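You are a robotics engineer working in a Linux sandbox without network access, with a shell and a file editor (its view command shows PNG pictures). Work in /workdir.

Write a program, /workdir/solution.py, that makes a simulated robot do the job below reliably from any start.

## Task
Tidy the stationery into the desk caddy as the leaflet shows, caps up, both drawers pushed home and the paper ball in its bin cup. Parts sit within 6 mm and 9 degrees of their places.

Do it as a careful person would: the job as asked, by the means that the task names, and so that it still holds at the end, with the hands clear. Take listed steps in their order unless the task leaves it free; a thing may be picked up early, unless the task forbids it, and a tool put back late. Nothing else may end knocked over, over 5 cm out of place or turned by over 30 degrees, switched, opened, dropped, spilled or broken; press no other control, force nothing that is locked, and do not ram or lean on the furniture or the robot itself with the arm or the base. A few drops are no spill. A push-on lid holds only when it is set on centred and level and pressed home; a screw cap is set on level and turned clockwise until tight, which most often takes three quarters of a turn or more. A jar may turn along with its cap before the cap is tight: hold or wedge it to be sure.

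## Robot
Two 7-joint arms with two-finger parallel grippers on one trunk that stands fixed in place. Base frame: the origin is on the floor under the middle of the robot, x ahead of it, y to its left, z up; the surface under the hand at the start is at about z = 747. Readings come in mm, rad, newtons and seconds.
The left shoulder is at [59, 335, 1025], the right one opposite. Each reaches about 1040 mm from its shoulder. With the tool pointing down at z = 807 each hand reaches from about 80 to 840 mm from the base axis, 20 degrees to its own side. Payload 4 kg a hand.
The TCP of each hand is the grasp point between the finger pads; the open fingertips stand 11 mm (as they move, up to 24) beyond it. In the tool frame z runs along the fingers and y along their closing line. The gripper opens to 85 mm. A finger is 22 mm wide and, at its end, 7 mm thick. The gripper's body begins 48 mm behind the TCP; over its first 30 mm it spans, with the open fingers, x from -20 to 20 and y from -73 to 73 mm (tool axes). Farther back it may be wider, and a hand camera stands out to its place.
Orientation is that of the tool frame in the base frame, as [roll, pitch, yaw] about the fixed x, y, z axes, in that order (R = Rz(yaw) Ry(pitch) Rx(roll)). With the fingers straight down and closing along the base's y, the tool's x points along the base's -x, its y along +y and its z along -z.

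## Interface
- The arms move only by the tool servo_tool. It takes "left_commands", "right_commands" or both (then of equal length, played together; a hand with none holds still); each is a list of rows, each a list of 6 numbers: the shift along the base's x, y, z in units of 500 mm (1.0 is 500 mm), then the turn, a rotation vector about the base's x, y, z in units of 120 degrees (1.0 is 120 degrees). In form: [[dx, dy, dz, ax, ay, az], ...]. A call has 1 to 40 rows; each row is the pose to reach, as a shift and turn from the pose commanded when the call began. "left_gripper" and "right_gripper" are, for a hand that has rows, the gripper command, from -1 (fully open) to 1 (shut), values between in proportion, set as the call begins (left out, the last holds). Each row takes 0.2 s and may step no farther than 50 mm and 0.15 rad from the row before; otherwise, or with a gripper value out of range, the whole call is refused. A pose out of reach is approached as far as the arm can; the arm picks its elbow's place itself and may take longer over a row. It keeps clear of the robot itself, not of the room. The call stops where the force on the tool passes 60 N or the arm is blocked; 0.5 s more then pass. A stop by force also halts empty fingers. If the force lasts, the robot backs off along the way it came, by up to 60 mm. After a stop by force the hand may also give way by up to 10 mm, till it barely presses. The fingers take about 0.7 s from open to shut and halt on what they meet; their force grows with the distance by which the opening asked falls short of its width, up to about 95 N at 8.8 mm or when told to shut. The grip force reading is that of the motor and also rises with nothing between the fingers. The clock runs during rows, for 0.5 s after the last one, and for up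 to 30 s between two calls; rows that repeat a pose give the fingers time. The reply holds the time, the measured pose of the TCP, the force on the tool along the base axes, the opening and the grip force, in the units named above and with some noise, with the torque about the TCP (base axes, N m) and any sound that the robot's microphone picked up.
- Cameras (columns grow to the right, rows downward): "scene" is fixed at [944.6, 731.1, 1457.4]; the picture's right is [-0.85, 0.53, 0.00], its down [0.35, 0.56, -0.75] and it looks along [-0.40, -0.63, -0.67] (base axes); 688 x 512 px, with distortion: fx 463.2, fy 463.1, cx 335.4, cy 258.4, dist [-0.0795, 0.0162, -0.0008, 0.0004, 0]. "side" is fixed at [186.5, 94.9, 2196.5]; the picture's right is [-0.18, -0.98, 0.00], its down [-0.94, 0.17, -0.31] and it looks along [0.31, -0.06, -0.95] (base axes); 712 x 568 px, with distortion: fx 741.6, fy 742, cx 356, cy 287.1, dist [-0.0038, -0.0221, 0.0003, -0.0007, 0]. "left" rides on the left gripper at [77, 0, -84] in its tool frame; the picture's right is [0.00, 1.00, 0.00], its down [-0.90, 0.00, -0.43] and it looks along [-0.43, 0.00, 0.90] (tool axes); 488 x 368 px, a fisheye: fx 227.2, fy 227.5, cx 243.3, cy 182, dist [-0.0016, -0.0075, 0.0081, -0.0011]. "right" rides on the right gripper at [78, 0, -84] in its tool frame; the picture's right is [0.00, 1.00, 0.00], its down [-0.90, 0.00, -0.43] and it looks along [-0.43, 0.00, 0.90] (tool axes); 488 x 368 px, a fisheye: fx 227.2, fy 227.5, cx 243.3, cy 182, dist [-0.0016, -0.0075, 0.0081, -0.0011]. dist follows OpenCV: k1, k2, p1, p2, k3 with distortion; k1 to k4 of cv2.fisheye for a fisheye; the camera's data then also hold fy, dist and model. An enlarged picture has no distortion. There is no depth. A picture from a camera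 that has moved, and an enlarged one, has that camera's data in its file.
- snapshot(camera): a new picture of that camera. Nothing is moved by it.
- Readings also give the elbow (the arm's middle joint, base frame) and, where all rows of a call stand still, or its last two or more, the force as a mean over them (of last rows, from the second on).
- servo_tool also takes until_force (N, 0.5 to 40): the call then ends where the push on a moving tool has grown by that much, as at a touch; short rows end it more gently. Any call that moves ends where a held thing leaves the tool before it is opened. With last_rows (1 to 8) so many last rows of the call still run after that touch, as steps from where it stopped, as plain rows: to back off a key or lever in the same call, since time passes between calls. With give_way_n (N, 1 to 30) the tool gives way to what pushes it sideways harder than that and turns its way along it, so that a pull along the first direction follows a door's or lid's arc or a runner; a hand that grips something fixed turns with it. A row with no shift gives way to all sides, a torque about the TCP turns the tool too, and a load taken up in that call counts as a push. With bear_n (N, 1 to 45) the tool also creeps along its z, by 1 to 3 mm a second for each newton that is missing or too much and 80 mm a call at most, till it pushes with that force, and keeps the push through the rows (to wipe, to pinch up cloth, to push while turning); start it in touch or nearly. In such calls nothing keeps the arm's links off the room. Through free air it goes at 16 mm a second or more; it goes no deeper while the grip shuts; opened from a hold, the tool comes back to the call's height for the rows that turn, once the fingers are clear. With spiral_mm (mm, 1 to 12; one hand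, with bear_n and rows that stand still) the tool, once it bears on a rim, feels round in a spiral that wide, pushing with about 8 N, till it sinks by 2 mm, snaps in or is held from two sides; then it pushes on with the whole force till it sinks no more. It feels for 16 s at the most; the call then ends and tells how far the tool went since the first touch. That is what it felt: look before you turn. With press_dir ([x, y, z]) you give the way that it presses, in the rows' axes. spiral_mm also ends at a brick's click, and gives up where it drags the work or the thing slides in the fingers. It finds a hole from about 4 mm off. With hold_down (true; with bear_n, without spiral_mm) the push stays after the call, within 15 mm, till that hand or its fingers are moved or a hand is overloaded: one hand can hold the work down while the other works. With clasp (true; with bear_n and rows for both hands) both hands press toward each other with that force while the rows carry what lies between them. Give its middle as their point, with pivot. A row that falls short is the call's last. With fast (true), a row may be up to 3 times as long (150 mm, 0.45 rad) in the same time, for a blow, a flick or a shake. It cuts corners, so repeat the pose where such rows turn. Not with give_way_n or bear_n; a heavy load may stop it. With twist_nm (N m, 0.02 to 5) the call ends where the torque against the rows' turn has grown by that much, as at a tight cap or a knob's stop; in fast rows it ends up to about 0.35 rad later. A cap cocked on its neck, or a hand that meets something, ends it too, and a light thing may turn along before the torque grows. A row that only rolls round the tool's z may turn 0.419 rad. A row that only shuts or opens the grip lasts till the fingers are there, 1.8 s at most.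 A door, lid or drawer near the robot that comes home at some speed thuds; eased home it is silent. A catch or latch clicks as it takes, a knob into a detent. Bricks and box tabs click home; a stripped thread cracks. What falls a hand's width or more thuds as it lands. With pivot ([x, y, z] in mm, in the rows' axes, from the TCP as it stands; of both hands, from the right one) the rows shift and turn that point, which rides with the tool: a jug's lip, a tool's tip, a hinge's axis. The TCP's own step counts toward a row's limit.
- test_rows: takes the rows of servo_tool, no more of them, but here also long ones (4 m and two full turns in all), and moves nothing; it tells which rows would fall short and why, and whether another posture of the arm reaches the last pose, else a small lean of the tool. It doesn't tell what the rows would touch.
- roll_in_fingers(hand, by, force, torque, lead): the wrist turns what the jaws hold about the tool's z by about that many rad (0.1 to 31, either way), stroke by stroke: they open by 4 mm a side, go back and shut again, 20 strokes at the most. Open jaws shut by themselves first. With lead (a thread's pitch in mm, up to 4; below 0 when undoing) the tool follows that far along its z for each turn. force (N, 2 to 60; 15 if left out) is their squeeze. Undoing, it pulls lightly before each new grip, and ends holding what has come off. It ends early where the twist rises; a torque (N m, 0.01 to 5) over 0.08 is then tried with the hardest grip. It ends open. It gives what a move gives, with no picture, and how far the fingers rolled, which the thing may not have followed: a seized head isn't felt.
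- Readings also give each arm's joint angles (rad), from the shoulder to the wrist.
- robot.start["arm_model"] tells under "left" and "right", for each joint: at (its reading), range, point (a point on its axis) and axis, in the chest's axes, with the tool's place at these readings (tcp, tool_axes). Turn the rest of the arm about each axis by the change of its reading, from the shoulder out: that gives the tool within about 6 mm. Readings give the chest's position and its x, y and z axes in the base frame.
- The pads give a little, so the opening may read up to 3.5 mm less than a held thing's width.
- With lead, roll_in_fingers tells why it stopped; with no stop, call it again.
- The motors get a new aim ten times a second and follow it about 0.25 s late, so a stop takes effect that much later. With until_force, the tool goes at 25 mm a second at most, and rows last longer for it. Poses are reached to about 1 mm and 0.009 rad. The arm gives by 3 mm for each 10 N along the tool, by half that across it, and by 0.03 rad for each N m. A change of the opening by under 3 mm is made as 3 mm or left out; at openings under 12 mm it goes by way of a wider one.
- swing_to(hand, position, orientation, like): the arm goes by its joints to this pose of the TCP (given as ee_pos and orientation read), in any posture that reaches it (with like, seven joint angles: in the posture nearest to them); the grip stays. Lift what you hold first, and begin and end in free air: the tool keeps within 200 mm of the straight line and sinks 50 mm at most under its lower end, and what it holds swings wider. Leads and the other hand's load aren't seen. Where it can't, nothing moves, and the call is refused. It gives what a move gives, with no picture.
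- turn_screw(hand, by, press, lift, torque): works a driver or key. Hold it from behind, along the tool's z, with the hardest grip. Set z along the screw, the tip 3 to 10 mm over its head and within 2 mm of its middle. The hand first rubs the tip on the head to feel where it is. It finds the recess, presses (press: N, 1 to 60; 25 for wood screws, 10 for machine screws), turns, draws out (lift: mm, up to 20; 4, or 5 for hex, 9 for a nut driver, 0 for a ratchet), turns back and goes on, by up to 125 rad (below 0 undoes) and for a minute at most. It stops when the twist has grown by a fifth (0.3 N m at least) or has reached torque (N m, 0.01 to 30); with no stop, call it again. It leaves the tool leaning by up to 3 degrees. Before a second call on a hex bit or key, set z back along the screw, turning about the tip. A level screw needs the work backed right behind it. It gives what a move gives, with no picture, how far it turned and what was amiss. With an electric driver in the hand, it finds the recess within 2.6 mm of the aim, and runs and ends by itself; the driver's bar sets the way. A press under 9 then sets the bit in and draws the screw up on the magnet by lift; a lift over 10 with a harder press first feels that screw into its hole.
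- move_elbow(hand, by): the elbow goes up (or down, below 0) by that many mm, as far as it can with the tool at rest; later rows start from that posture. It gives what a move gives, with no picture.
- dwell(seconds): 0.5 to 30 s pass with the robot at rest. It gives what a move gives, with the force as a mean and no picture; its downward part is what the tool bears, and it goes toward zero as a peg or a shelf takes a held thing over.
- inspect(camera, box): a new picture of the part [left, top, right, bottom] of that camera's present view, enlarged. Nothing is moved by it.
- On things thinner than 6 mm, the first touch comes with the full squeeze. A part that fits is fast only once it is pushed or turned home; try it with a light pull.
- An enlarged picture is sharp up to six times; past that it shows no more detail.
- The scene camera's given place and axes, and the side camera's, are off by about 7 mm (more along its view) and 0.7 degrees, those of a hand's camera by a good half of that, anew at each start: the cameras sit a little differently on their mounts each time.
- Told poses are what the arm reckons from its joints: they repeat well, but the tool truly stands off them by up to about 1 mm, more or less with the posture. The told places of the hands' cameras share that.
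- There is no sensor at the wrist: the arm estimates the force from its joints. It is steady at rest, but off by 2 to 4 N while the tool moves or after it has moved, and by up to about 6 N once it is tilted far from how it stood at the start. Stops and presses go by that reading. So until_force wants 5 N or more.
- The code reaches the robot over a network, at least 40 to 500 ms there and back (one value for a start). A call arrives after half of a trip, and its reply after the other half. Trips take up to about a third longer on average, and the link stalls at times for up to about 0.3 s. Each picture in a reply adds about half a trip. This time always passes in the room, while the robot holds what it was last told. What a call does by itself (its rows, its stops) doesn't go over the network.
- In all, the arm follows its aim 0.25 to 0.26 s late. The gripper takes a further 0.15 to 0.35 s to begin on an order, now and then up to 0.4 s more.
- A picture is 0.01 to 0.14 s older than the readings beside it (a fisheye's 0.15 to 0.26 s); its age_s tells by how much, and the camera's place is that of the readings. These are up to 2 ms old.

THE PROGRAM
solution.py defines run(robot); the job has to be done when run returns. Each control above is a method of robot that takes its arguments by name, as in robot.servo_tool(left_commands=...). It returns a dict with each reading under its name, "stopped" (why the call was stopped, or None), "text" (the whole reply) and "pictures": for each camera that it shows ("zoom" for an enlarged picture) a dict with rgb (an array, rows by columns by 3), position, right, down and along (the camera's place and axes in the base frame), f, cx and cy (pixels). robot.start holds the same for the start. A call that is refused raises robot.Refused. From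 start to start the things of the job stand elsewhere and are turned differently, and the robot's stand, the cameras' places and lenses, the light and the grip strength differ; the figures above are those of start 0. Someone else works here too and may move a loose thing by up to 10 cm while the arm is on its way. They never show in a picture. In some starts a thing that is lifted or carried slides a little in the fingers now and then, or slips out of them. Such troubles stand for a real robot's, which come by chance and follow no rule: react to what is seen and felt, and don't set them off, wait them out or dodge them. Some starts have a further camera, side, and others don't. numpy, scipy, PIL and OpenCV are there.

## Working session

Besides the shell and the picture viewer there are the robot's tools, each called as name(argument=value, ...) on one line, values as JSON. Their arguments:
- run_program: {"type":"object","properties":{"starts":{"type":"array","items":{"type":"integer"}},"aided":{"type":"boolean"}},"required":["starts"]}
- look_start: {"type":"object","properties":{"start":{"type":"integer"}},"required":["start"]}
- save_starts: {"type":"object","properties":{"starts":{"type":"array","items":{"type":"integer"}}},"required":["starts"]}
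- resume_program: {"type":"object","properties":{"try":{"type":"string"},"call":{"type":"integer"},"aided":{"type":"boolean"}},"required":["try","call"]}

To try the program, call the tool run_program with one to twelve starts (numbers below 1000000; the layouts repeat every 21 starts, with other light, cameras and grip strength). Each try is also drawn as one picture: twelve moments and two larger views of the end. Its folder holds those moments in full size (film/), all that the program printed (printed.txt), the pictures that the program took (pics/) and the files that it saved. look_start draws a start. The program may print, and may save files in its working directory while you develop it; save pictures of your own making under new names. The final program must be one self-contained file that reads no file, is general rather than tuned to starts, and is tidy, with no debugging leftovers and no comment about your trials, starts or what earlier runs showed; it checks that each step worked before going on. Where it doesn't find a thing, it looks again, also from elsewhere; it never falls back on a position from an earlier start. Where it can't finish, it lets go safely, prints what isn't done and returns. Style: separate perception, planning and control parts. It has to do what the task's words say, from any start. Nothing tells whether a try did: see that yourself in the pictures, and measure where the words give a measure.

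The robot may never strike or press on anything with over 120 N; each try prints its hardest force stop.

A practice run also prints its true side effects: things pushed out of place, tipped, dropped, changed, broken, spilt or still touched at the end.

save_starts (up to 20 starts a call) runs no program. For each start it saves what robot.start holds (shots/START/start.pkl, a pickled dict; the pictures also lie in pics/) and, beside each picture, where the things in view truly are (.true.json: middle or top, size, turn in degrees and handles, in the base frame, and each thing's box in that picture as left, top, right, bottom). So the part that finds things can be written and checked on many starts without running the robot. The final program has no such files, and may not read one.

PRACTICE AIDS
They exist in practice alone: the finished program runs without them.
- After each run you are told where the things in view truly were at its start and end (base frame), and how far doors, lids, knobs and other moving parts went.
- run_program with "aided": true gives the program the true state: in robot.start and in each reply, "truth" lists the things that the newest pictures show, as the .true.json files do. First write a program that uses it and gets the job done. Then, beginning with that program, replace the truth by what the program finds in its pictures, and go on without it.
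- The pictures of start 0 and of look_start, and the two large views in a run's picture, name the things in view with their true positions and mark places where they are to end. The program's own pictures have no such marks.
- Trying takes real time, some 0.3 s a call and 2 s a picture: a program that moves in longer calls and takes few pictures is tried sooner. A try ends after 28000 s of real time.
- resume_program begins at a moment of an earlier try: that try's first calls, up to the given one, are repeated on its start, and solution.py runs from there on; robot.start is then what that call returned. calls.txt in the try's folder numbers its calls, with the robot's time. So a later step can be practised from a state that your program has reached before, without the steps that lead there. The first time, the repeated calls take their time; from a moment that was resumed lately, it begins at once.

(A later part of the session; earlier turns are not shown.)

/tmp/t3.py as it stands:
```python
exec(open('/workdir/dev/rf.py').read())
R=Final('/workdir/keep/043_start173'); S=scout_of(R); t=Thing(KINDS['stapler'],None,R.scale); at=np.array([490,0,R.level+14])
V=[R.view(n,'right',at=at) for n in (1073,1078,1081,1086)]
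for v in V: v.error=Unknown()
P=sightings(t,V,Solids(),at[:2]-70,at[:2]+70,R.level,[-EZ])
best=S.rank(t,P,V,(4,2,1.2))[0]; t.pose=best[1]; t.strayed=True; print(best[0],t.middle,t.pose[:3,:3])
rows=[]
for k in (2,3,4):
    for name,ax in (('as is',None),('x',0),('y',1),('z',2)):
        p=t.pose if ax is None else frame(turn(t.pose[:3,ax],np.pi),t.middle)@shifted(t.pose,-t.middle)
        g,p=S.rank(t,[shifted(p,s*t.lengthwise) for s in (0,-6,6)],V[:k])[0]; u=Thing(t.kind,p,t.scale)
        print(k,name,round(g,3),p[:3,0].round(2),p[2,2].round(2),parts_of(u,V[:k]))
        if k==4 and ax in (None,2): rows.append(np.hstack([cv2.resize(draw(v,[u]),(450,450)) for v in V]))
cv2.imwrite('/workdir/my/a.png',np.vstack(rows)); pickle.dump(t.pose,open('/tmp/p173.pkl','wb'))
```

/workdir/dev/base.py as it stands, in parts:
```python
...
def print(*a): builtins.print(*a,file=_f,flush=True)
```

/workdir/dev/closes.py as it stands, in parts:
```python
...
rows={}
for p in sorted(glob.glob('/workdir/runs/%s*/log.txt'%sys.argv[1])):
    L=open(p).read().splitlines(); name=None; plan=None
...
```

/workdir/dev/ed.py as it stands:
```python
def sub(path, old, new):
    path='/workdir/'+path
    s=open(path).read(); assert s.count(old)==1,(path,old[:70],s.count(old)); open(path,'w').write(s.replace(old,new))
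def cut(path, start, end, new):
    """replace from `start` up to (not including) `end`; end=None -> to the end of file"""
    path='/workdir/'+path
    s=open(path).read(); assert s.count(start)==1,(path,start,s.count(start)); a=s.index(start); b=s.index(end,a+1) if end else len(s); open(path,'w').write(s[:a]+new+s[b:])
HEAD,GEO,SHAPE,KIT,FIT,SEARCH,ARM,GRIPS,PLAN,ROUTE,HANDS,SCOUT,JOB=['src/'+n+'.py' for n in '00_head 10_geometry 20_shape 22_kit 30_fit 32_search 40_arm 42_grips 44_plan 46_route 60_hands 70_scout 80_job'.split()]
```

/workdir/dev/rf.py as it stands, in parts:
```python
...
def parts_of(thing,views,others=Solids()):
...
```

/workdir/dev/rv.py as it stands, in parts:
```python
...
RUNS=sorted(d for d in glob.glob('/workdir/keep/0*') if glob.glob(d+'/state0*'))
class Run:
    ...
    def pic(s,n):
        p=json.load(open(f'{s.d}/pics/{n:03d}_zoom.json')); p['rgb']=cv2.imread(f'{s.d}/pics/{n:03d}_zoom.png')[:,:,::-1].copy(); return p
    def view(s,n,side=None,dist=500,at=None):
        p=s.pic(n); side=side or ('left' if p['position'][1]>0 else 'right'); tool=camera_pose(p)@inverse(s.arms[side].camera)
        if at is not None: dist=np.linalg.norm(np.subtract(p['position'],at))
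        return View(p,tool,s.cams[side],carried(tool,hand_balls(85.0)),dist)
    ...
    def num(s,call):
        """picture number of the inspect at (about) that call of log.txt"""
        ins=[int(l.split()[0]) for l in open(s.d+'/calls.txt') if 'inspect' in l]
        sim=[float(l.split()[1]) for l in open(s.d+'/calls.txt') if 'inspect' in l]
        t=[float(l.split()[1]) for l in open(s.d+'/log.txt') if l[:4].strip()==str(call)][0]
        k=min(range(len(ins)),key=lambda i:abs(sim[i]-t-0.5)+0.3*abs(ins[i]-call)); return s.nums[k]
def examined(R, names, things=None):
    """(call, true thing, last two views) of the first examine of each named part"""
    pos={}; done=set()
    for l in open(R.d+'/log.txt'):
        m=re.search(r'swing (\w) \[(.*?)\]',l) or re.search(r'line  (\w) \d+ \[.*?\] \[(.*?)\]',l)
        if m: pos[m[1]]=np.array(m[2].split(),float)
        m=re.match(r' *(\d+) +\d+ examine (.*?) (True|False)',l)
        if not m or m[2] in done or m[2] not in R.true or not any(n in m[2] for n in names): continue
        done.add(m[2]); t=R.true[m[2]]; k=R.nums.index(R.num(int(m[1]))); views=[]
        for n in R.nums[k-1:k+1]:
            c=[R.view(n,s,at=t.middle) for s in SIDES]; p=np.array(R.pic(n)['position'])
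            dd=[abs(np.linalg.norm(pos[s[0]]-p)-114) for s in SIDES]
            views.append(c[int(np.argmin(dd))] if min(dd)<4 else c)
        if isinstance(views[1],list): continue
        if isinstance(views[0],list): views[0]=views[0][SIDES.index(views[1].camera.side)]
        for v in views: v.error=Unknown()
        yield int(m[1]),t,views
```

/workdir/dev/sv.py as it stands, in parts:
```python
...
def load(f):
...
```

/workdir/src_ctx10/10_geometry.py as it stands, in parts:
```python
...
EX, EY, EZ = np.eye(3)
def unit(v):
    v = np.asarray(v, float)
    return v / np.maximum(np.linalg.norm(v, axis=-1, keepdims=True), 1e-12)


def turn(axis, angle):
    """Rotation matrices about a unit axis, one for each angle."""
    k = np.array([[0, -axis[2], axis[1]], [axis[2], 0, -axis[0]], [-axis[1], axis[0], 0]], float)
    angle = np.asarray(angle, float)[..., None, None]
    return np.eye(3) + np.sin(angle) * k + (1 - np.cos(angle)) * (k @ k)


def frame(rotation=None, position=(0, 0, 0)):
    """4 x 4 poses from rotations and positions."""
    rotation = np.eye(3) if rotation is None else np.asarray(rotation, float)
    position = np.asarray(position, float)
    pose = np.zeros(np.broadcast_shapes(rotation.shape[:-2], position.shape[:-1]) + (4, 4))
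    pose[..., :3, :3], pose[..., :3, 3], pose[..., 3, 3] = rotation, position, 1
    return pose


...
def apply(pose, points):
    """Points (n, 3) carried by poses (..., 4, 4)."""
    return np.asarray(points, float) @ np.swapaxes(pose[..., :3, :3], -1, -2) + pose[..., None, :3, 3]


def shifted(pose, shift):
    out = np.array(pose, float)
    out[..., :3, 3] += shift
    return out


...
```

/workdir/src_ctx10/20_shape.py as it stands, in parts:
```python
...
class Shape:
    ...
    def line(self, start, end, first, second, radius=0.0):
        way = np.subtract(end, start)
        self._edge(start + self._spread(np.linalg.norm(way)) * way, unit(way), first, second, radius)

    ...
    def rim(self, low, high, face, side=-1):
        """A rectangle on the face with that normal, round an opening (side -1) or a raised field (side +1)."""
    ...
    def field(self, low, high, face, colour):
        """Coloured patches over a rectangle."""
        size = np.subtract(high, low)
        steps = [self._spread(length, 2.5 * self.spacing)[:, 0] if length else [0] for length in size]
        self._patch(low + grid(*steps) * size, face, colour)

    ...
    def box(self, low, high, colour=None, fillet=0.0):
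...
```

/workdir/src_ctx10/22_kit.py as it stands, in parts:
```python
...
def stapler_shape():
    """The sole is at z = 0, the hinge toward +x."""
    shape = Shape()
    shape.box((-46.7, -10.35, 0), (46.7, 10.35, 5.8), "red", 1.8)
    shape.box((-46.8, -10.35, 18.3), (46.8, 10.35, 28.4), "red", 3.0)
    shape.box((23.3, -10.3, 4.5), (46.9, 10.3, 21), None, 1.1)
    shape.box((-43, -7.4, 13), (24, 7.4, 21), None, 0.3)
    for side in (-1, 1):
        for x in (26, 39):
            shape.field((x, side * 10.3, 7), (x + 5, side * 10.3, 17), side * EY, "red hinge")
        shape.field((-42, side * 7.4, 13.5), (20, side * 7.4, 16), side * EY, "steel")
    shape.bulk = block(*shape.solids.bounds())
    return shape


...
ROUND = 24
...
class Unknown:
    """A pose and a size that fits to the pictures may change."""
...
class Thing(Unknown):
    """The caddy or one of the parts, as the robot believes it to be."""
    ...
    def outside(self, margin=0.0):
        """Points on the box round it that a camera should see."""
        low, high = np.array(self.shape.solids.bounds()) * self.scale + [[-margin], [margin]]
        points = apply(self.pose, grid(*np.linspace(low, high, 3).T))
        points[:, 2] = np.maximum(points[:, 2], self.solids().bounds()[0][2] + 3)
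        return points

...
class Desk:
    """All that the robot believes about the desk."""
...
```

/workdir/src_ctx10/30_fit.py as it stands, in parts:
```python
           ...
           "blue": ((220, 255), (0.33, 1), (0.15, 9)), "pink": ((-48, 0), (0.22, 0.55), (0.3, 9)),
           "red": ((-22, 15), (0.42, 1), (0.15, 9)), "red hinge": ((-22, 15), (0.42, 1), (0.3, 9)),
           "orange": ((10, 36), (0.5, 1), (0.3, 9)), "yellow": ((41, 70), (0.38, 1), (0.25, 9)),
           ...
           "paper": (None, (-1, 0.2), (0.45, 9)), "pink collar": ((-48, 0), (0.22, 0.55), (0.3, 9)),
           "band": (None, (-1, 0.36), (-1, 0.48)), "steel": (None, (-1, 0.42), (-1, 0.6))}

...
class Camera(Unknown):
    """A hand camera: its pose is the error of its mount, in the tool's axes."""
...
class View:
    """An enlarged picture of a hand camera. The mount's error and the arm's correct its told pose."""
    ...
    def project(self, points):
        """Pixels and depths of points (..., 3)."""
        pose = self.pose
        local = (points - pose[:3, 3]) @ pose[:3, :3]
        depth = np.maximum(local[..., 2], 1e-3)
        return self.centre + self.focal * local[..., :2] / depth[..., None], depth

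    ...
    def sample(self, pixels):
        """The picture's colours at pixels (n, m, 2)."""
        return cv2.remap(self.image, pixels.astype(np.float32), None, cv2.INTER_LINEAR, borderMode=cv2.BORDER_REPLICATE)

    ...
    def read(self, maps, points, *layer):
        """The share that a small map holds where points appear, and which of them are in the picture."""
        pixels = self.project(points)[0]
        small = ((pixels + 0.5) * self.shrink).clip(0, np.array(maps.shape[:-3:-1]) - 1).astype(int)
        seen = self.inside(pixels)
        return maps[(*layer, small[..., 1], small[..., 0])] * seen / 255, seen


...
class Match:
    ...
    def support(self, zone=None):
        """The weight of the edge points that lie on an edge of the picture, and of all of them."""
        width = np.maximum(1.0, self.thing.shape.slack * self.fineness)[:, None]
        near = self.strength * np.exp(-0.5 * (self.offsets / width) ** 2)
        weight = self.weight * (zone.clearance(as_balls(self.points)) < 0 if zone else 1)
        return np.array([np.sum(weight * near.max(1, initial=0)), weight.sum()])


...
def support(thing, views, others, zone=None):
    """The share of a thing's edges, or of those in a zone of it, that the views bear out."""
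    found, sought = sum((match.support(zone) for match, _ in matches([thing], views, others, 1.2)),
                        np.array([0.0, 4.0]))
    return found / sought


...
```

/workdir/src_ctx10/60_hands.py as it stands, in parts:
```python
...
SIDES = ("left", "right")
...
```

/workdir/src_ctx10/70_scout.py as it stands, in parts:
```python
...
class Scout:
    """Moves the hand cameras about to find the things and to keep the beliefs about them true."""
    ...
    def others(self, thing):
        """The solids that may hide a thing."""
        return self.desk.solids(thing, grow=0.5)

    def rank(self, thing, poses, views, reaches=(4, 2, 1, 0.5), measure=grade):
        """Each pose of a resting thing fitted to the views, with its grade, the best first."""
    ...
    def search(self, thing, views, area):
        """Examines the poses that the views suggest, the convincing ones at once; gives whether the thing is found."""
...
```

```bash
cd /workdir && cat > dev/mk_flip.py <<'EOF'
"""collects views of parts on the desk and in their seats, with the right pose, to test half-turn confusion"""
exec(open('/workdir/dev/rf.py').read())
def two_views(R,call,pos,at):
    k=R.nums.index(R.num(call)); views=[]
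    for n in R.nums[k-1:k+1]:
        c=[R.view(n,s,at=at) for s in SIDES]; p=np.array(R.pic(n)['position'])
        dd=[abs(np.linalg.norm(pos[s[0]]-p)-114) for s in SIDES]
        views.append(c[int(np.argmin(dd))] if min(dd)<4 else c)
    if isinstance(views[1],list): return None
    if isinstance(views[0],list): views[0]=views[0][SIDES.index(views[1].camera.side)]
    return views
def pack(v): return dict(image=v.image.astype(np.float16),focal=v.focal,centre=v.centre,told=v.told,tool=v.tool,balls=v.balls,grain=v.grain,shrink=v.shrink,size=v.size,cam=(v.camera.pose,v.camera.white))
NAMES_=['stapler','punch','marker','paste','fluid']
out=[]
for d in RUNS:
    try:
        R=Run(d)
        if not R.nums or int(os.path.basename(d)[:3]) in (29,30,33,34) or d.endswith('025_start73'): continue
        states=[pickle.load(open(f,'rb')) for f in sorted(glob.glob(d+'/state*'))]
        order=['caddy']+[p.kind.name for p in Desk().parts]
        for call,t,views in examined(R,NAMES_):
            st=([s for s in states if s['calls']<=call] or states[:1])[-1]
            out.append(dict(run=os.path.basename(d),call=call,where='desk',name=t.kind.name,pose=t.pose,scale=R.scale,level=R.level,things=st['things'],views=[pack(v) for v in views]))
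        pos={}; last=None
        for l in open(d+'/log.txt',errors='replace'):
            m=re.search(r'swing (\w) \[(.*?)\]',l) or re.search(r'line  (\w) \d+ \[.*?\] \[(.*?)\]',l)
            if m: pos[m[1]]=np.array(m[2].split(),float)
            m=re.match(r' *(\d+) +\d+ DONE (.*?) \[',l)
            if m and any(n in m[2] for n in NAMES_):
                st=[s for s in states if s['calls']==int(m[1])]
                if not st: continue
                pose=st[0]['things'][order.index(m[2])][0]; t=Thing(KINDS[m[2]],pose,R.scale)
                views=two_views(R,int(m[1]),pos,t.middle)
                if views: out.append(dict(run=os.path.basename(d),call=int(m[1]),where='seat',name=m[2],pose=pose,scale=R.scale,level=R.level,things=st[0]['things'],views=[pack(v) for v in views]))
    except Exception as e: print(d,repr(e))
os.makedirs('/workdir/flip',exist_ok=True)
for i,c in enumerate(out): pickle.dump(c,open(f"/workdir/flip/{c['name'].split()[-1]}_{c['where']}_{c['run']}_{c['call']}.pkl",'wb'))
from collections import Counter; print(Counter((c['name'],c['where']) for c in out))
EOF
export OMP_NUM_THREADS=1; time python3 dev/mk_flip.py; du -sh flip
```

```text
Counter({('green marker', 'desk'): 44, ('orange marker', 'desk'): 44, ('correction fluid', 'desk'): 44, ('punch', 'desk'): 44, ('paste stick', 'desk'): 44, ('stapler', 'desk'): 44, ('punch', 'seat'): 44, ('stapler', 'seat'): 44, ('paste stick', 'seat'): 43, ('correction fluid', 'seat'): 43, ('orange marker', 'seat'): 42})
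1.3G	flip
real	0m45.629s
user	0m40.522s
sys	0m2.164s
```

```bash
cd /workdir && cat > dev/t_flip.py <<'EOF'
exec(open('/workdir/dev/rf.py').read())
def unpack(d):
    v=View.__new__(View); v.__dict__.update(d); v.image=d['image'].astype(np.float32); v.camera=Camera('left'); v.camera.pose,v.camera.white=d['cam']; v.error=Unknown(); v._likeness={}; return v
def case(f):
    c=pickle.load(open(f,'rb')); d=Desk(); d.level=c['level']
    for t,v in zip([d.caddy]+d.parts,c['things']): t.pose,t.scale,t.known,t.stowed,t.oriented=v
    t=[p for p in d.parts if p.kind.name==c['name']][0]; t.pose,t.scale,t.known=c['pose'],c['scale'],True
    return Scout(None,None,d),t,[unpack(v) for v in c['views']],c
def flips(t):
    P=[frame(turn(a,np.pi),t.middle)@shifted(t.pose,-t.middle) for a in t.pose[:3,:3].T]
    return P[:1] if t.kind.turns==ROUND else P
if __name__=='__main__' and len(sys.argv)>1:
  for pat in sys.argv[1:]:
    M=[]
    for f in sorted(glob.glob(f'/workdir/flip/{pat}*')):
        S,t,V,c=case(f)
        g,t.pose=S.rank(t,[t.pose],V)[0]
        r=[S.rank(t,[p],V)[0][0] for p in flips(t)]
        M.append((g-max(r),g,r,os.path.basename(f),parts_of(t,V,S.others(t))))
    M.sort(key=lambda m:m[0]); print(pat,len(M),'margin pct',np.percentile([m[0] for m in M],[0,10,50,90]).round(2),'grade',np.percentile([m[1] for m in M],[0,10,50,90]).round(2))
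    for m in M[:4]: print('   ',round(m[1],2),np.round(m[2],2),*m[3:])
EOF
export OMP_NUM_THREADS=1; (python3 dev/t_flip.py stapler_desk stapler_seat punch_desk punch_seat > /tmp/f1.txt 2>&1 &  python3 dev/t_flip.py marker_desk marker_seat stick_desk stick_seat fluid_desk fluid_seat > /tmp/f2.txt 2>&1; wait); cat /tmp/f1.txt /tmp/f2.txt
```

```text
stapler_desk 44 margin pct [-0.04  0.05  0.1   0.16] grade [0.46 0.61 0.69 0.76]
    0.57 [0.62 0.43 0.49] stapler_desk_036_start114_437.pkl sup 0.74 red 0.80/105 red hinge 0.82/8 steel 0.09/16
    0.61 [0.6  0.44 0.48] stapler_desk_031_start87_1555.pkl sup 0.71 red 0.91/113 red hinge 1.00/8 steel 0.00/16
    0.58 [0.55 0.51 0.56] stapler_desk_026_start73_733.pkl sup 0.82 red 0.56/24 red hinge 0.00/0 steel 0.00/0
    0.69 [0.65 0.48 0.52] stapler_desk_031_start89_2104.pkl sup 0.68 red 0.84/162 red hinge 1.00/16 steel 1.00/16
stapler_seat 44 margin pct [-0.06 -0.02  0.04  0.1 ] grade [0.32 0.38 0.49 0.62]
    0.32 [0.38 0.34 0.31] stapler_seat_027_start84_1639.pkl sup 0.55 red 0.43/64 red hinge 0.00/0 steel 0.18/12
    0.68 [0.65 0.67 0.72] stapler_seat_026_start99_871.pkl sup 0.74 red 0.82/34 red hinge 0.00/0 steel 0.00/0
    0.43 [0.46 0.33 0.4 ] stapler_seat_036_start109_856.pkl sup 0.61 red 0.83/40 red hinge 0.00/0 steel 0.27/12
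    0.38 [0.17 0.35 0.4 ] stapler_seat_037_start117_797.pkl sup 0.58 red 0.89/36 red hinge 0.00/4 steel 0.17/12
punch_desk 44 margin pct [0.   0.07 0.13 0.19] grade [0.04 0.56 0.63 0.7 ]
    0.04 [0.04 0.03 0.03] punch_desk_025_start72_153.pkl sup 0.06 blue 0.15/143
    0.62 [0.6  0.43 0.27] punch_desk_026_start77_455.pkl sup 0.57 blue 0.90/148
    0.56 [0.24 0.52 0.17] punch_desk_031_start90_496.pkl sup 0.57 blue 0.95/78
    0.56 [0.45 0.5  0.24] punch_desk_037_start121_534.pkl sup 0.54 blue 0.90/67
punch_seat 44 margin pct [0.05 0.06 0.15 0.25] grade [0.47 0.55 0.66 0.73]
    0.56 [0.34 0.35 0.51] punch_seat_037_start119_549.pkl sup 0.57 blue 0.94/66
    0.66 [0.28 0.43 0.61] punch_seat_037_start125_579.pkl sup 0.69 blue 0.94/101
    0.47 [0.23 0.23 0.41] punch_seat_017_start65_597.pkl sup 0.55 blue 0.76/111
    0.55 [0.25 0.27 0.49] punch_seat_026_start88_586.pkl sup 0.62 blue 0.75/62
marker_desk 88 margin pct [0.11 0.22 0.29 0.35] grade [0.61 0.68 0.76 0.82]
    0.61 [0.5] marker_desk_037_start115_91.pkl sup 0.48 green 0.81/65 band 0.80/14
    0.69 [0.51] marker_desk_027_start85_91.pkl sup 0.72 green 0.83/70 band 0.81/14
    0.69 [0.49] marker_desk_036_start116_104.pkl sup 0.73 green 0.83/75 band 0.91/16
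    0.63 [0.43] marker_desk_036_start111_975.pkl sup 0.71 orange 0.88/56 band 0.66/12
marker_seat 42 margin pct [-0.04 -0.    0.11  0.17] grade [0.19 0.49 0.65 0.72]
    0.49 [0.53] marker_seat_024_start71_980.pkl sup 0.63 orange 0.70/35 band 0.10/10
    0.5 [0.53] marker_seat_025_start80_1029.pkl sup 0.51 orange 1.00/23 band 0.12/8
    0.19 [0.21] marker_seat_027_start85_921.pkl sup 0.64 orange 0.00/0 band 0.00/0
    0.53 [0.54] marker_seat_031_start90_1002.pkl sup 0.61 orange 0.98/33 band 0.30/10
stick_desk 44 margin pct [-0.01  0.01  0.11  0.16] grade [0.21 0.72 0.79 0.85]
    0.72 [0.73] stick_desk_017_start65_661.pkl sup 0.72 pink 1.00/18 pink collar 1.00/3
    0.68 [0.69] stick_desk_036_start112_653.pkl sup 0.68 pink 1.00/16 pink collar 1.00/2
    0.21 [0.21] stick_desk_027_start84_1428.pkl sup 0.70 pink 0.00/0 pink collar 0.00/0
    0.82 [0.82] stick_desk_037_start118_617.pkl sup 0.77 pink 1.00/40 pink collar 1.00/12
stick_seat 43 margin pct [-0.14 -0.07 -0.04  0.  ] grade [0.17 0.35 0.7  0.8 ]
    0.39 [0.54] stick_seat_035_start105_653.pkl sup 0.65 pink 0.64/35 pink collar 0.01/10
    0.61 [0.75] stick_seat_035_start106_626.pkl sup 0.59 pink 0.84/43 pink collar 0.55/13
    0.72 [0.8] stick_seat_027_start84_1484.pkl sup 0.73 pink 0.90/40 pink collar 0.55/8
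    0.72 [0.8] stick_seat_026_start88_719.pkl sup 0.75 pink 0.99/44 pink collar 0.63/14
fluid_desk 44 margin pct [0.   0.43 0.52 0.61] grade [0.   0.61 0.7  0.75]
    0.0 [0.] fluid_desk_017_start66_114.pkl sup 0.00 pale 0.00/0
    0.63 [0.24] fluid_desk_036_start111_103.pkl sup 0.63 pale 0.97/91
    0.65 [0.25] fluid_desk_035_start110_100.pkl sup 0.59 pale 0.98/91
    0.69 [0.28] fluid_desk_035_start107_102.pkl sup 0.53 pale 0.94/91
fluid_seat 43 margin pct [0.22 0.38 0.57 0.63] grade [0.35 0.47 0.67 0.74]
    0.35 [0.13] fluid_seat_037_start118_749.pkl sup 0.54 pale 0.50/45
    0.38 [0.11] fluid_seat_024_start71_760.pkl sup 0.36 pale 0.46/40
    0.41 [0.13] fluid_seat_025_start70_714.pkl sup 0.56 pale 0.56/63
    0.41 [0.13] fluid_seat_026_start88_775.pkl sup 0.50 pale 0.70/60
```

```bash
cd /workdir && cat > /tmp/v1.py <<'EOF'
exec(open('/workdir/dev/t_flip.py').read().split("if __name__")[0])
def show(pats,n,step=5,size=300):
    rows=[]
    for pat in pats:
        ims=[]
        for f in sorted(glob.glob(f'/workdir/flip/{pat}*'))[::step][:n]:
            S,t,V,c=case(f)
            for v in V:
                px=v.project(t.outside(3))[0]; c0=(px.min(0)+px.max(0))/2; h=np.ptp(px,axis=0).max()/2
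                M=np.array([[size/2/h,0,size/2-c0[0]*size/2/h],[0,size/2/h,size/2-c0[1]*size/2/h]])
                im=cv2.warpAffine(v.image/v.camera.white*190,M,(size,size),flags=cv2.INTER_CUBIC).clip(0,255).astype(np.uint8)[:,:,::-1]
                ims.append(im)
        for i in range(0,len(ims),6): rows.append(np.hstack(ims[i:i+6]))
    cv2.imwrite('/workdir/my/a.png',np.vstack(rows))
show(sys.argv[1:],6,7)
EOF
OMP_NUM_THREADS=1 python3 /tmp/v1.py stick_desk stick_seat && cp my/a.png my/b.png && OMP_NUM_THREADS=1 python3 /tmp/v1.py stapler_desk stapler_seat
```

```text
(no output)
```

View /workdir/my/b.png

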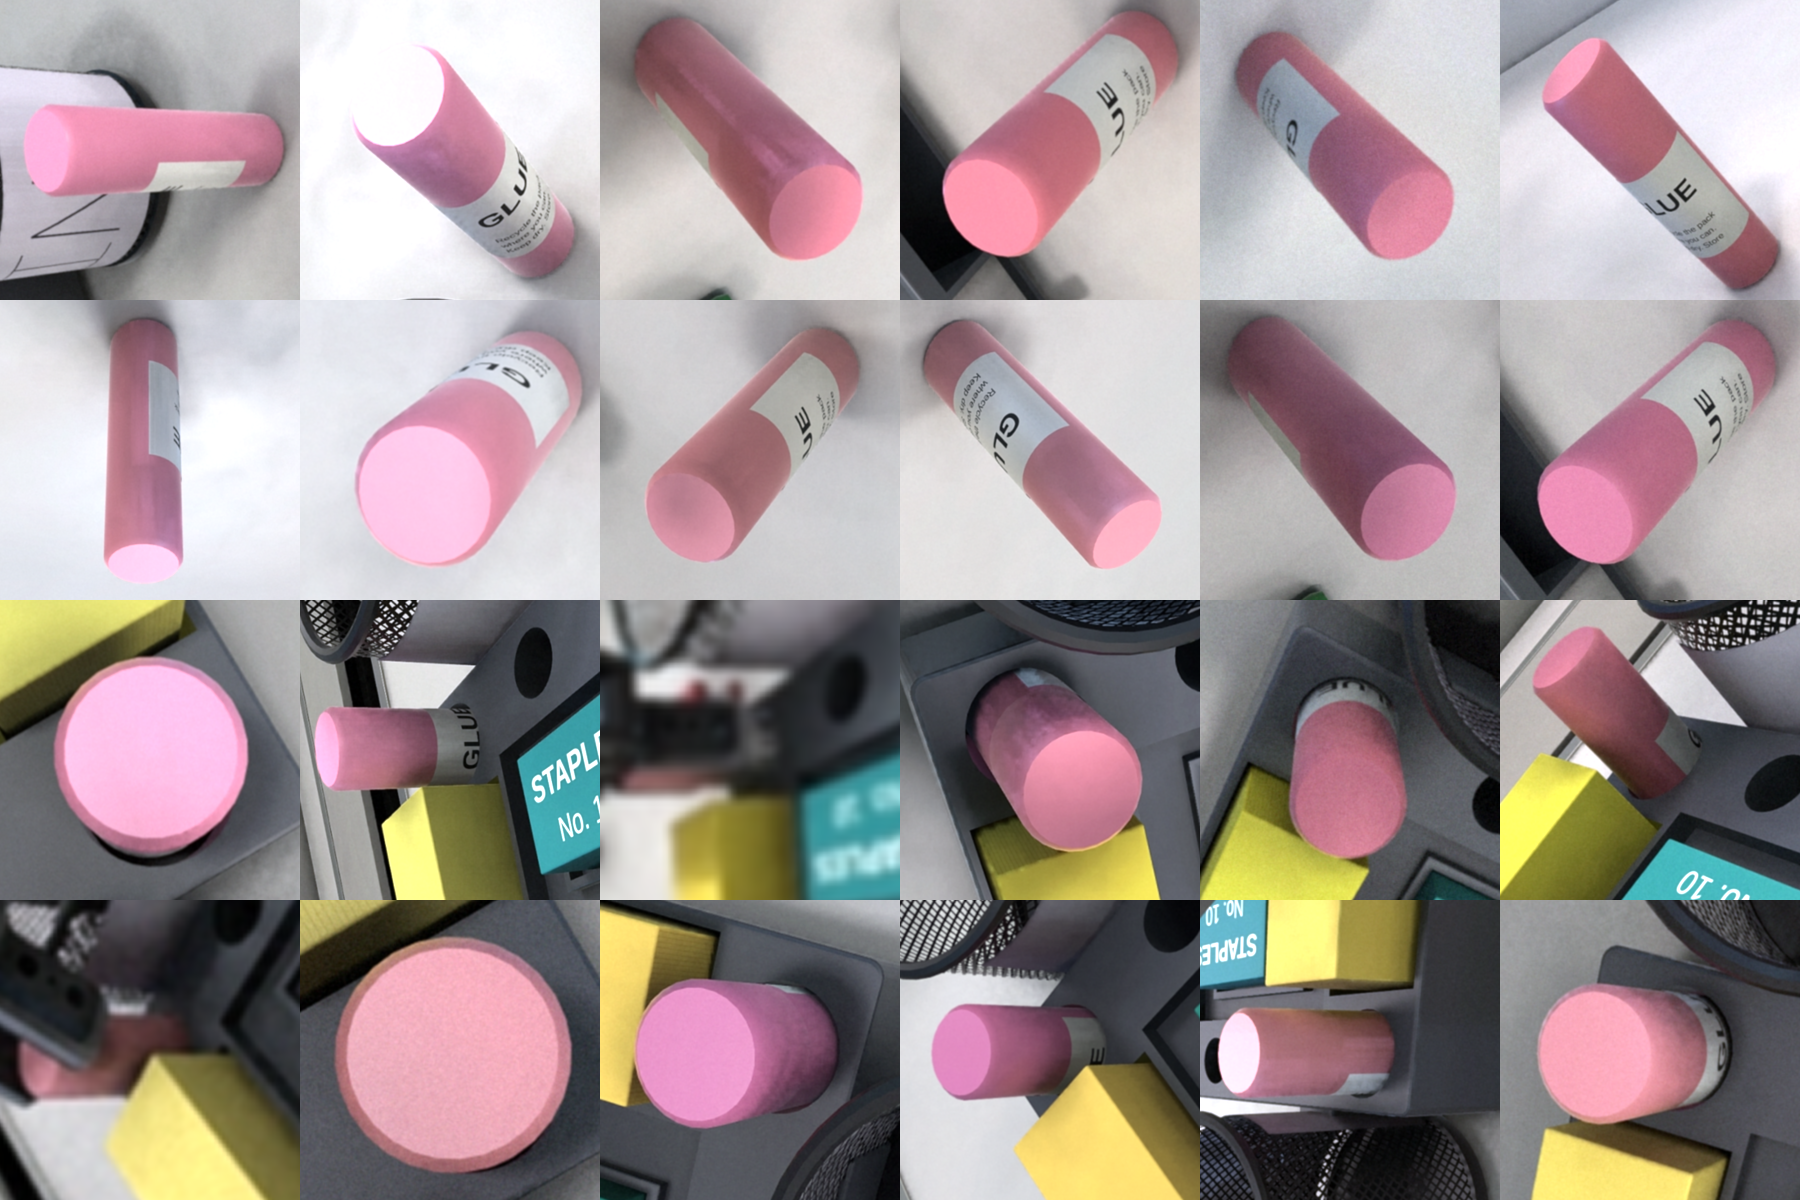

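View /workdir/my/a.png

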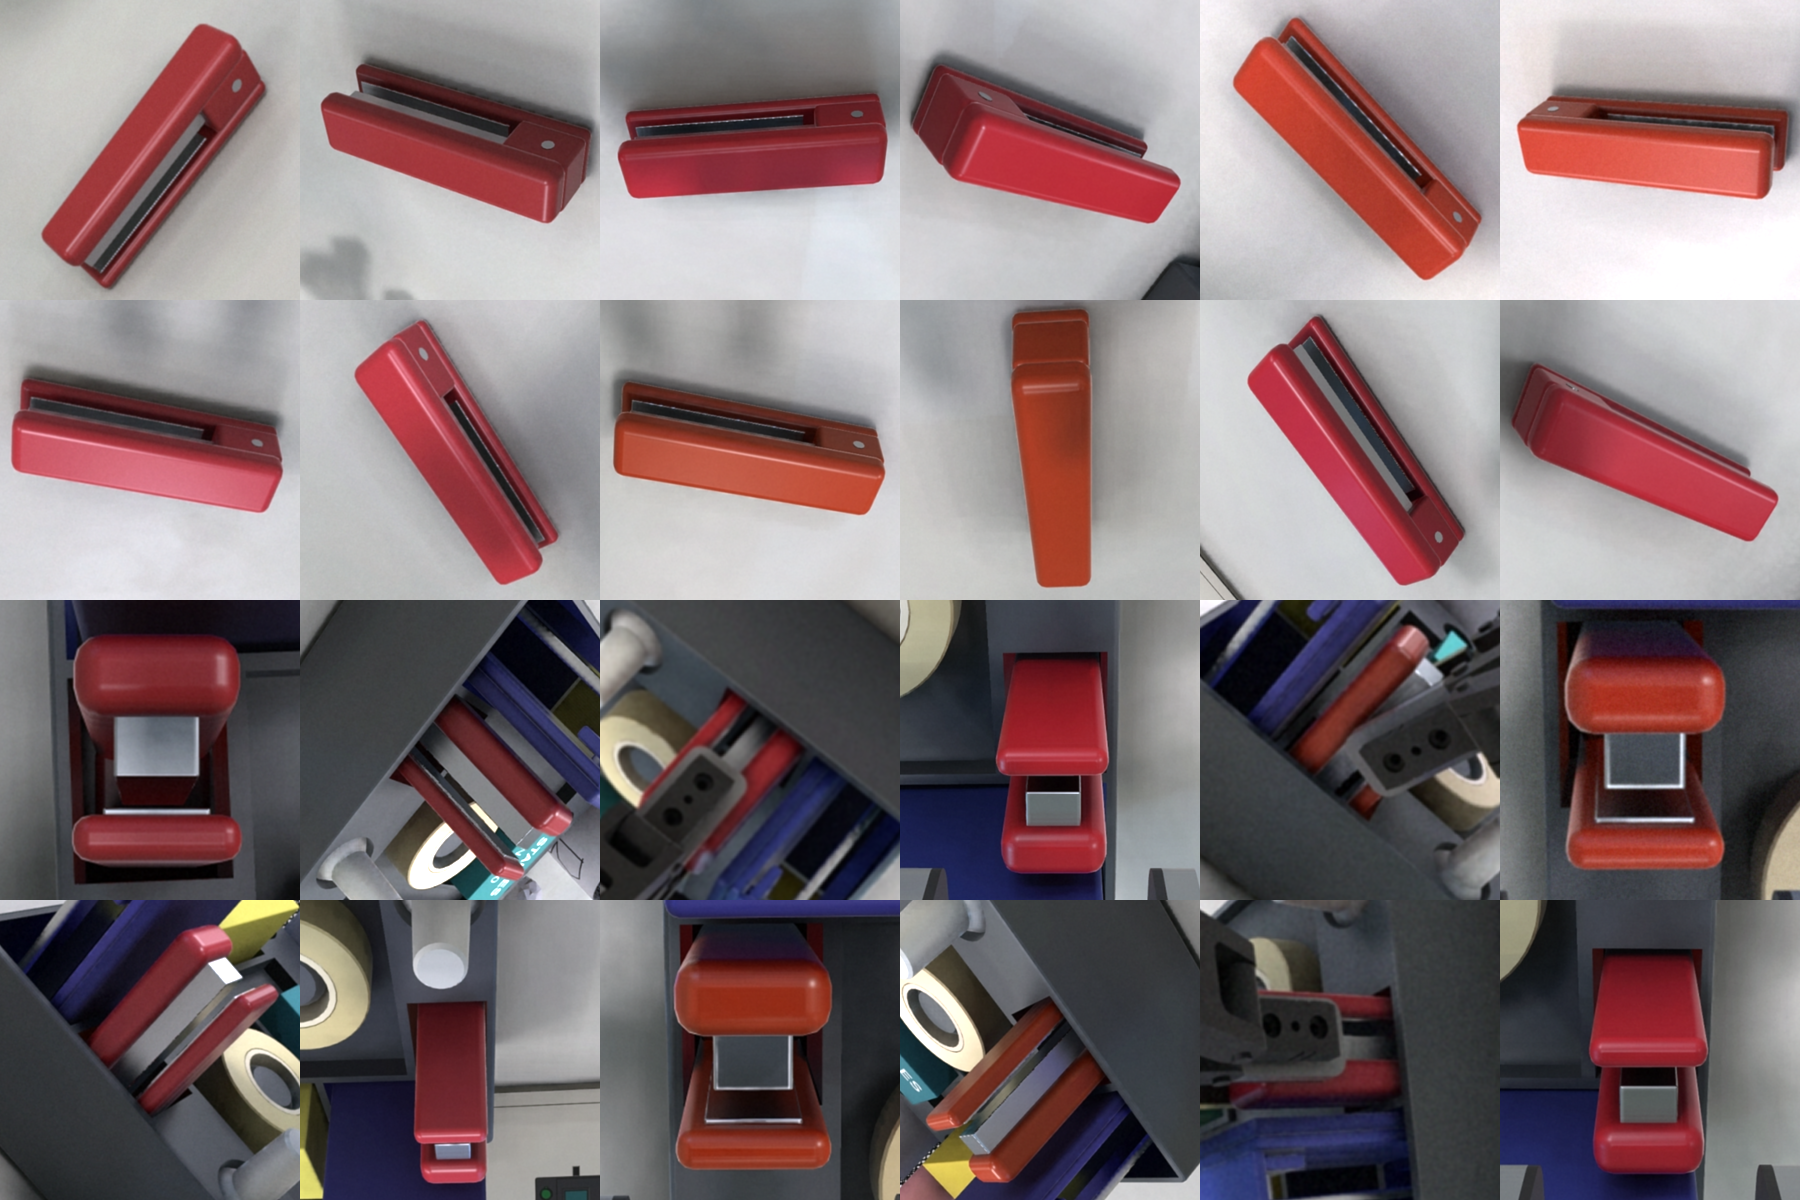

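```bash
cd /workdir && cat > /tmp/tex.py <<'EOF'
# mean orthographic textures of the stapler from all views, in its own frame
exec(open('/workdir/dev/t_flip.py').read().split("if __name__")[0])
K=12
def plane(o,u,v,nu,nv): 
    a,b=np.meshgrid(np.arange(nu)/K,np.arange(nv)/K); return np.array(o,float)+a[...,None]*u+b[...,None]*v
faces={'side10':[(plane((-50,s*10.3,32),EX,-EZ,100*K,36*K),s*EY,0.6) for s in (-1,1)],
       'side5':[(plane((-50,s*5.4,32),EX,-EZ,100*K,36*K),s*EY,0.6) for s in (-1,1)],
       'nose':[(plane((-43,-15,32),EY,-EZ,30*K,36*K),-EX,0.85)],
       'back':[(plane((46.8,-15,32),EY,-EZ,30*K,36*K),EX,0.45)]}
acc={k:[] for k in faces}; P={}
for f in sorted(glob.glob('/workdir/flip/stapler_*')):
    S,t,V,c=case(f); g,t.pose=S.rank(t,[t.pose],V)[0]; P[f]=t.pose
    for v in V:
        if support(t,[v],S.others(t))<0.6: continue
        for k,L in faces.items():
            for pts,n,lim in L:
                if (t.pose[:3,:3]@n)@unit(v.eye-t.middle)>lim:
                    acc[k].append(v.sample(v.project(apply(t.pose,pts.reshape(-1,3)*t.scale))[0].reshape(*pts.shape[:2],2))/v.camera.white*230)
ims={}
for k,a in acc.items():
    im=np.mean(a,0).clip(0,255).astype(np.uint8)[:,:,::-1].copy(); print(k,len(a))
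    for x in range(0,im.shape[1],5*K): cv2.line(im,(x,0),(x,10),(0,255,0)); cv2.putText(im,str(x//K-(50 if 'side' in k else 15)),(x-8,22),0,0.4,(0,200,0))
    for z in range(0,31,5): y=(32-z)*K; cv2.line(im,(0,y),(10,y),(0,255,0)); cv2.putText(im,str(z),(12,y+4),0,0.4,(0,200,0))
    ims[k]=im
cv2.imwrite('/workdir/my/a.png',np.vstack([np.hstack([ims['side10'],ims['nose']]),np.hstack([ims['side5'],ims['back']])])); pickle.dump(P,open('/tmp/stp.pkl','wb'))
EOF
OMP_NUM_THREADS=1 python3 /tmp/tex.py
```

```text
side10 29
side5 29
nose 16
back 16
```

View /workdir/my/a.png

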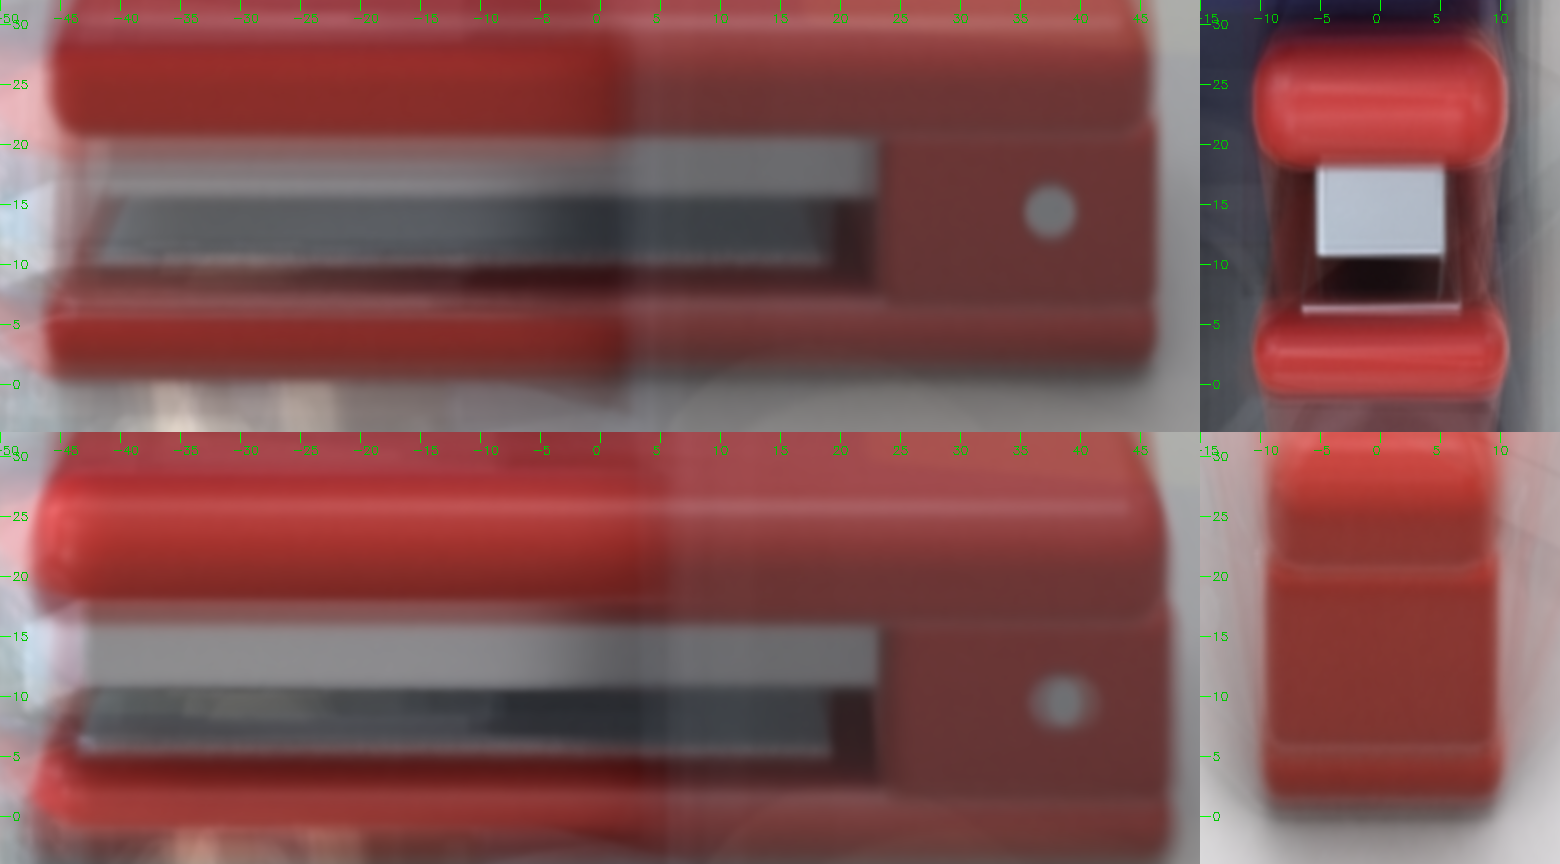

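```bash
cd /workdir && cat > /tmp/e1.py <<'EOF'
exec(open('/workdir/dev/ed.py').read())
sub(KIT,'''    shape.box((-43, -7.4, 13), (24, 7.4, 21), None, 0.3)
    for side in (-1, 1):
        for x in (26, 39):
            shape.field((x, side * 10.3, 7), (x + 5, side * 10.3, 17), side * EY, "red hinge")
        shape.field((-42, side * 7.4, 13.5), (20, side * 7.4, 16), side * EY, "steel")
''','''    shape.box((-43, -5.3, 10.8), (24, 5.3, 21), None, 0.2)
    shape.rim((-43, -6.5, 6.4), (19, 6.5, 6.4), EZ, 1)
    shape.field((46.9, -6, 9), (46.9, 6, 19), EX, "red hinge")
    shape.field((-43, -6, 11), (-43, 6, 18), -EX, "steel")
    for side in (-1, 1):
        for x in (25, 30):
            shape.field((x, side * 10.3, 9), (x + 5, side * 10.3, 19), side * EY, "red hinge")
        for x in (-42, -33):
            shape.field((x, side * 5.3, 11), (x + 9, side * 5.3, 17), side * EY, "steel")
''')
sub(FIT,'"red hinge": ((-22, 15), (0.42, 1), (0.3, 9))','"red hinge": ((-25, 20), (0.3, 1), (0.18, 9))')
sub(FIT,'"steel": (None, (-1, 0.42), (-1, 0.6))','"steel": (None, (-1, 0.27), (0.1, 9))')
EOF
python3 /tmp/e1.py; cat dev/lib.py | head -20; grep -a -n "inspect" keep/027_start84/calls.txt | tail -3; ls keep/027_start84/pics | tail -3; grep -a -c inspect keep/027_start84/calls.txt; ls keep/027_start84/pics/*zoom.png | wc -l; grep -a -B8 "DONE stapler" keep/027_start84/log.txt | cut -c1-150; sed -n 1632,1642p keep/027_start84/calls.txt | cut -c1-100
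```

```text
import sys,glob,pickle,os,time
sys.path.insert(0,'/workdir/dev')
_parts=sorted(glob.glob('/workdir/src/*.py'))
for _p in _parts: exec(compile(open(_p).read(),_p,'exec'))
np.set_printoptions(precision=2,suppress=True,linewidth=170)
def draw(view,things,others=Solids(),k=1,gain=True):
    im=view.image[:,:,::-1].copy()
    if gain: im=255*(im/np.percentile(im,99.5)).clip(0,1)**0.7
    im=cv2.resize(im.astype(np.uint8),None,fx=k,fy=k,interpolation=cv2.INTER_CUBIC)
    for t in things:
        m=Match(t,view,sum((u.solids(1.0) for u in things if u is not t),others),3)
        if not len(m.points): continue
        near=(m.strength*np.exp(-0.5*(m.offsets/np.maximum(1,.45*m.fineness)[:,None])**2)).max(1)
        for p,n in zip(m.pixels,near): cv2.circle(im,tuple(int(round(x*16)) for x in (p+.5)*k-.5),14,(0,255,0) if n>0.4 else (0,0,255),-1,cv2.LINE_AA,4)
    return im
def fitdims(build,x0,things,views,doubts,prior=2.0,rounds=(3,2,1.2,.8,.5,.5),free=None):
    """alternate pose fits and Gauss-Newton on the shape's dimensions (dict name->value)"""
    x=dict(x0); names=[n for n in x if free is None or n in free]
    cols={};count=len(names)
    for u,d in doubts.items(): cols[u]=slice(count,count+d.shape[1]); count+=d.shape[1]
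1920:1920 2626.6 s inspect
1924:1924 2634.0 s inspect
1925:1925 2634.4 s inspect
986_zoom.png
987_zoom.json
987_zoom.png
834
834
1627   2177 entered  -6.3 
1628   2183    line  r 9 [ -0.22   0.03 -32.83] [667.6  37.3 845.9] F [2.0, -1.4, -0.3] w 20.5 19.6  
1629   2184    line  r 5 [ 0.21  0.13 -4.3 ] [668.   37.5 842.2] F [1.1, -0.5, -0.2] w 20.5 20.7  
1634   2186 held stapler 0.56 [ 0.24  0.04  0.47 -0.03 -0.07  0.34] 0.71 | err [ 0.05 -0.02  0.66] dyaw -129 tilt 90
1634   2186 miss  -43.3 [-0.17 -0.16  0.18 -0.2  -0.09  0.35] 
1635   2190    line  r 1 [0. 0. 0.] [667.9  37.5 842.1] F [1.0, -1.0, -1.3] w 29.4 0.3 29.8 
1636   2192    line  r 7 [-21.99 -17.58  47.43] [646.5  20.3 890. ] F [0.0, -2.1, -2.0] w 29.1 0.0  
1639   2194 examine stapler True [(0.57)] 90 | err [-0.94 -1.31  1.22] dyaw 99 tilt 90
1639   2194 DONE stapler [0.7 1.3 0.4] | err [-0.94 -1.31  1.22] dyaw 99 tilt 90
1632 2186.2 s inspect
1633 2186.5 s inspect
1634 2186.9 s inspect
1635 2190.2 s servo_tool
1636 2192.3 s servo_tool
1637 2193.7 s dwell
1638 2193.9 s inspect
1639 2194.4 s inspect
1640 2198.1 s swing_to
1641 2199.3 s dwell
1642 2199.5 s inspect
```

```bash
cd /workdir && sed -i 's/abs(sim\[i\]-t-0.5)+0.3\*abs(ins\[i\]-call)/max(abs(sim[i]-t-0.5)-1,0)+0.3*abs(ins[i]-call)/' dev/rv.py && rm -rf flip && export OMP_NUM_THREADS=1 && python3 dev/mk_flip.py && (python3 dev/t_flip.py stapler_desk > /tmp/f1.txt 2>&1 &  python3 dev/t_flip.py stapler_seat > /tmp/f2.txt 2>&1; wait); cat /tmp/f1.txt /tmp/f2.txt; python3 /tmp/t3.py
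```

```text
Counter({('green marker', 'desk'): 44, ('orange marker', 'desk'): 44, ('correction fluid', 'desk'): 44, ('punch', 'desk'): 44, ('paste stick', 'desk'): 44, ('stapler', 'desk'): 44, ('punch', 'seat'): 44, ('stapler', 'seat'): 44, ('paste stick', 'seat'): 43, ('correction fluid', 'seat'): 43, ('orange marker', 'seat'): 42})
stapler_desk 44 margin pct [0.05 0.09 0.15 0.19] grade [0.63 0.65 0.71 0.76]
    0.72 [0.67 0.41 0.45] stapler_desk_037_start115_673.pkl sup 0.71 red 0.79/105 red hinge 1.00/8 steel 1.00/4
    0.63 [0.57 0.34 0.36] stapler_desk_027_start84_91.pkl sup 0.58 red 0.63/129 red hinge 1.00/16 steel 1.00/4
    0.64 [0.57 0.35 0.36] stapler_desk_017_start69_709.pkl sup 0.68 red 0.71/113 red hinge 1.00/12 steel 1.00/4
    0.71 [0.63 0.39 0.45] stapler_desk_026_start73_733.pkl sup 0.49 red 0.69/105 red hinge 1.00/8 steel 1.00/4
stapler_seat 44 margin pct [0.05 0.13 0.24 0.35] grade [0.58 0.64 0.76 0.82]
    0.7 [0.65 0.52 0.53] stapler_seat_026_start73_813.pkl sup 0.81 red 0.73/32 red hinge 0.00/0 steel 1.00/8
    0.8 [0.72 0.57 0.61] stapler_seat_026_start99_871.pkl sup 0.82 red 0.88/32 red hinge 0.00/0 steel 1.00/8
    0.58 [0.45 0.4  0.45] stapler_seat_025_start70_808.pkl sup 0.79 red 0.56/66 red hinge 0.00/0 steel 0.67/12
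    0.59 [0.46 0.27 0.34] stapler_seat_027_start84_1639.pkl sup 0.52 red 0.53/52 red hinge 0.00/0 steel 0.94/16
0.7287550757161493 [515.84  22.11 768.64] [[ 0.82 -0.57 -0.  ]
 [-0.57 -0.82 -0.  ]
 [-0.    0.   -1.  ]]
2 as is 0.713 [ 0.82 -0.57 -0.  ] -1.0 sup 0.69 red 1.00/104 red hinge 1.00/8 steel 0.50/8
2 x 0.579 [ 0.82 -0.58 -0.  ] 1.0 sup 0.58 red 0.97/115 red hinge 1.00/8 steel 1.00/2
2 y 0.525 [-0.82  0.57  0.  ] 1.0 sup 0.54 red 0.97/113 red hinge 0.83/12 steel 0.00/0
2 z 0.587 [-0.82  0.57 -0.  ] -1.0 sup 0.62 red 1.00/104 red hinge 0.83/12 steel 0.00/4
3 as is 0.74 [ 0.82 -0.58  0.  ] -1.0 sup 0.71 red 1.00/152 red hinge 1.00/16 steel 0.50/8
3 x 0.637 [ 0.82 -0.57 -0.  ] 1.0 sup 0.59 red 0.97/163 red hinge 1.00/16 steel 1.00/2
3 y 0.589 [-0.82  0.57  0.  ] 1.0 sup 0.55 red 0.95/161 red hinge 0.90/20 steel 0.00/0
3 z 0.628 [-0.82  0.58 -0.  ] -1.0 sup 0.61 red 1.00/152 red hinge 0.90/20 steel 0.00/4
4 as is 0.739 [ 0.82 -0.58  0.  ] -1.0 sup 0.73 red 1.00/184 red hinge 1.00/20 steel 0.50/8
4 x 0.66 [ 0.82 -0.57 -0.  ] 1.0 sup 0.62 red 0.98/195 red hinge 1.00/16 steel 1.00/2
4 y 0.511 [-0.82  0.58  0.  ] 1.0 sup 0.57 red 0.97/196 red hinge 0.90/20 steel 0.00/4
4 z 0.608 [-0.82  0.58 -0.  ] -1.0 sup 0.64 red 1.00/184 red hinge 0.90/20 steel 0.00/8
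```

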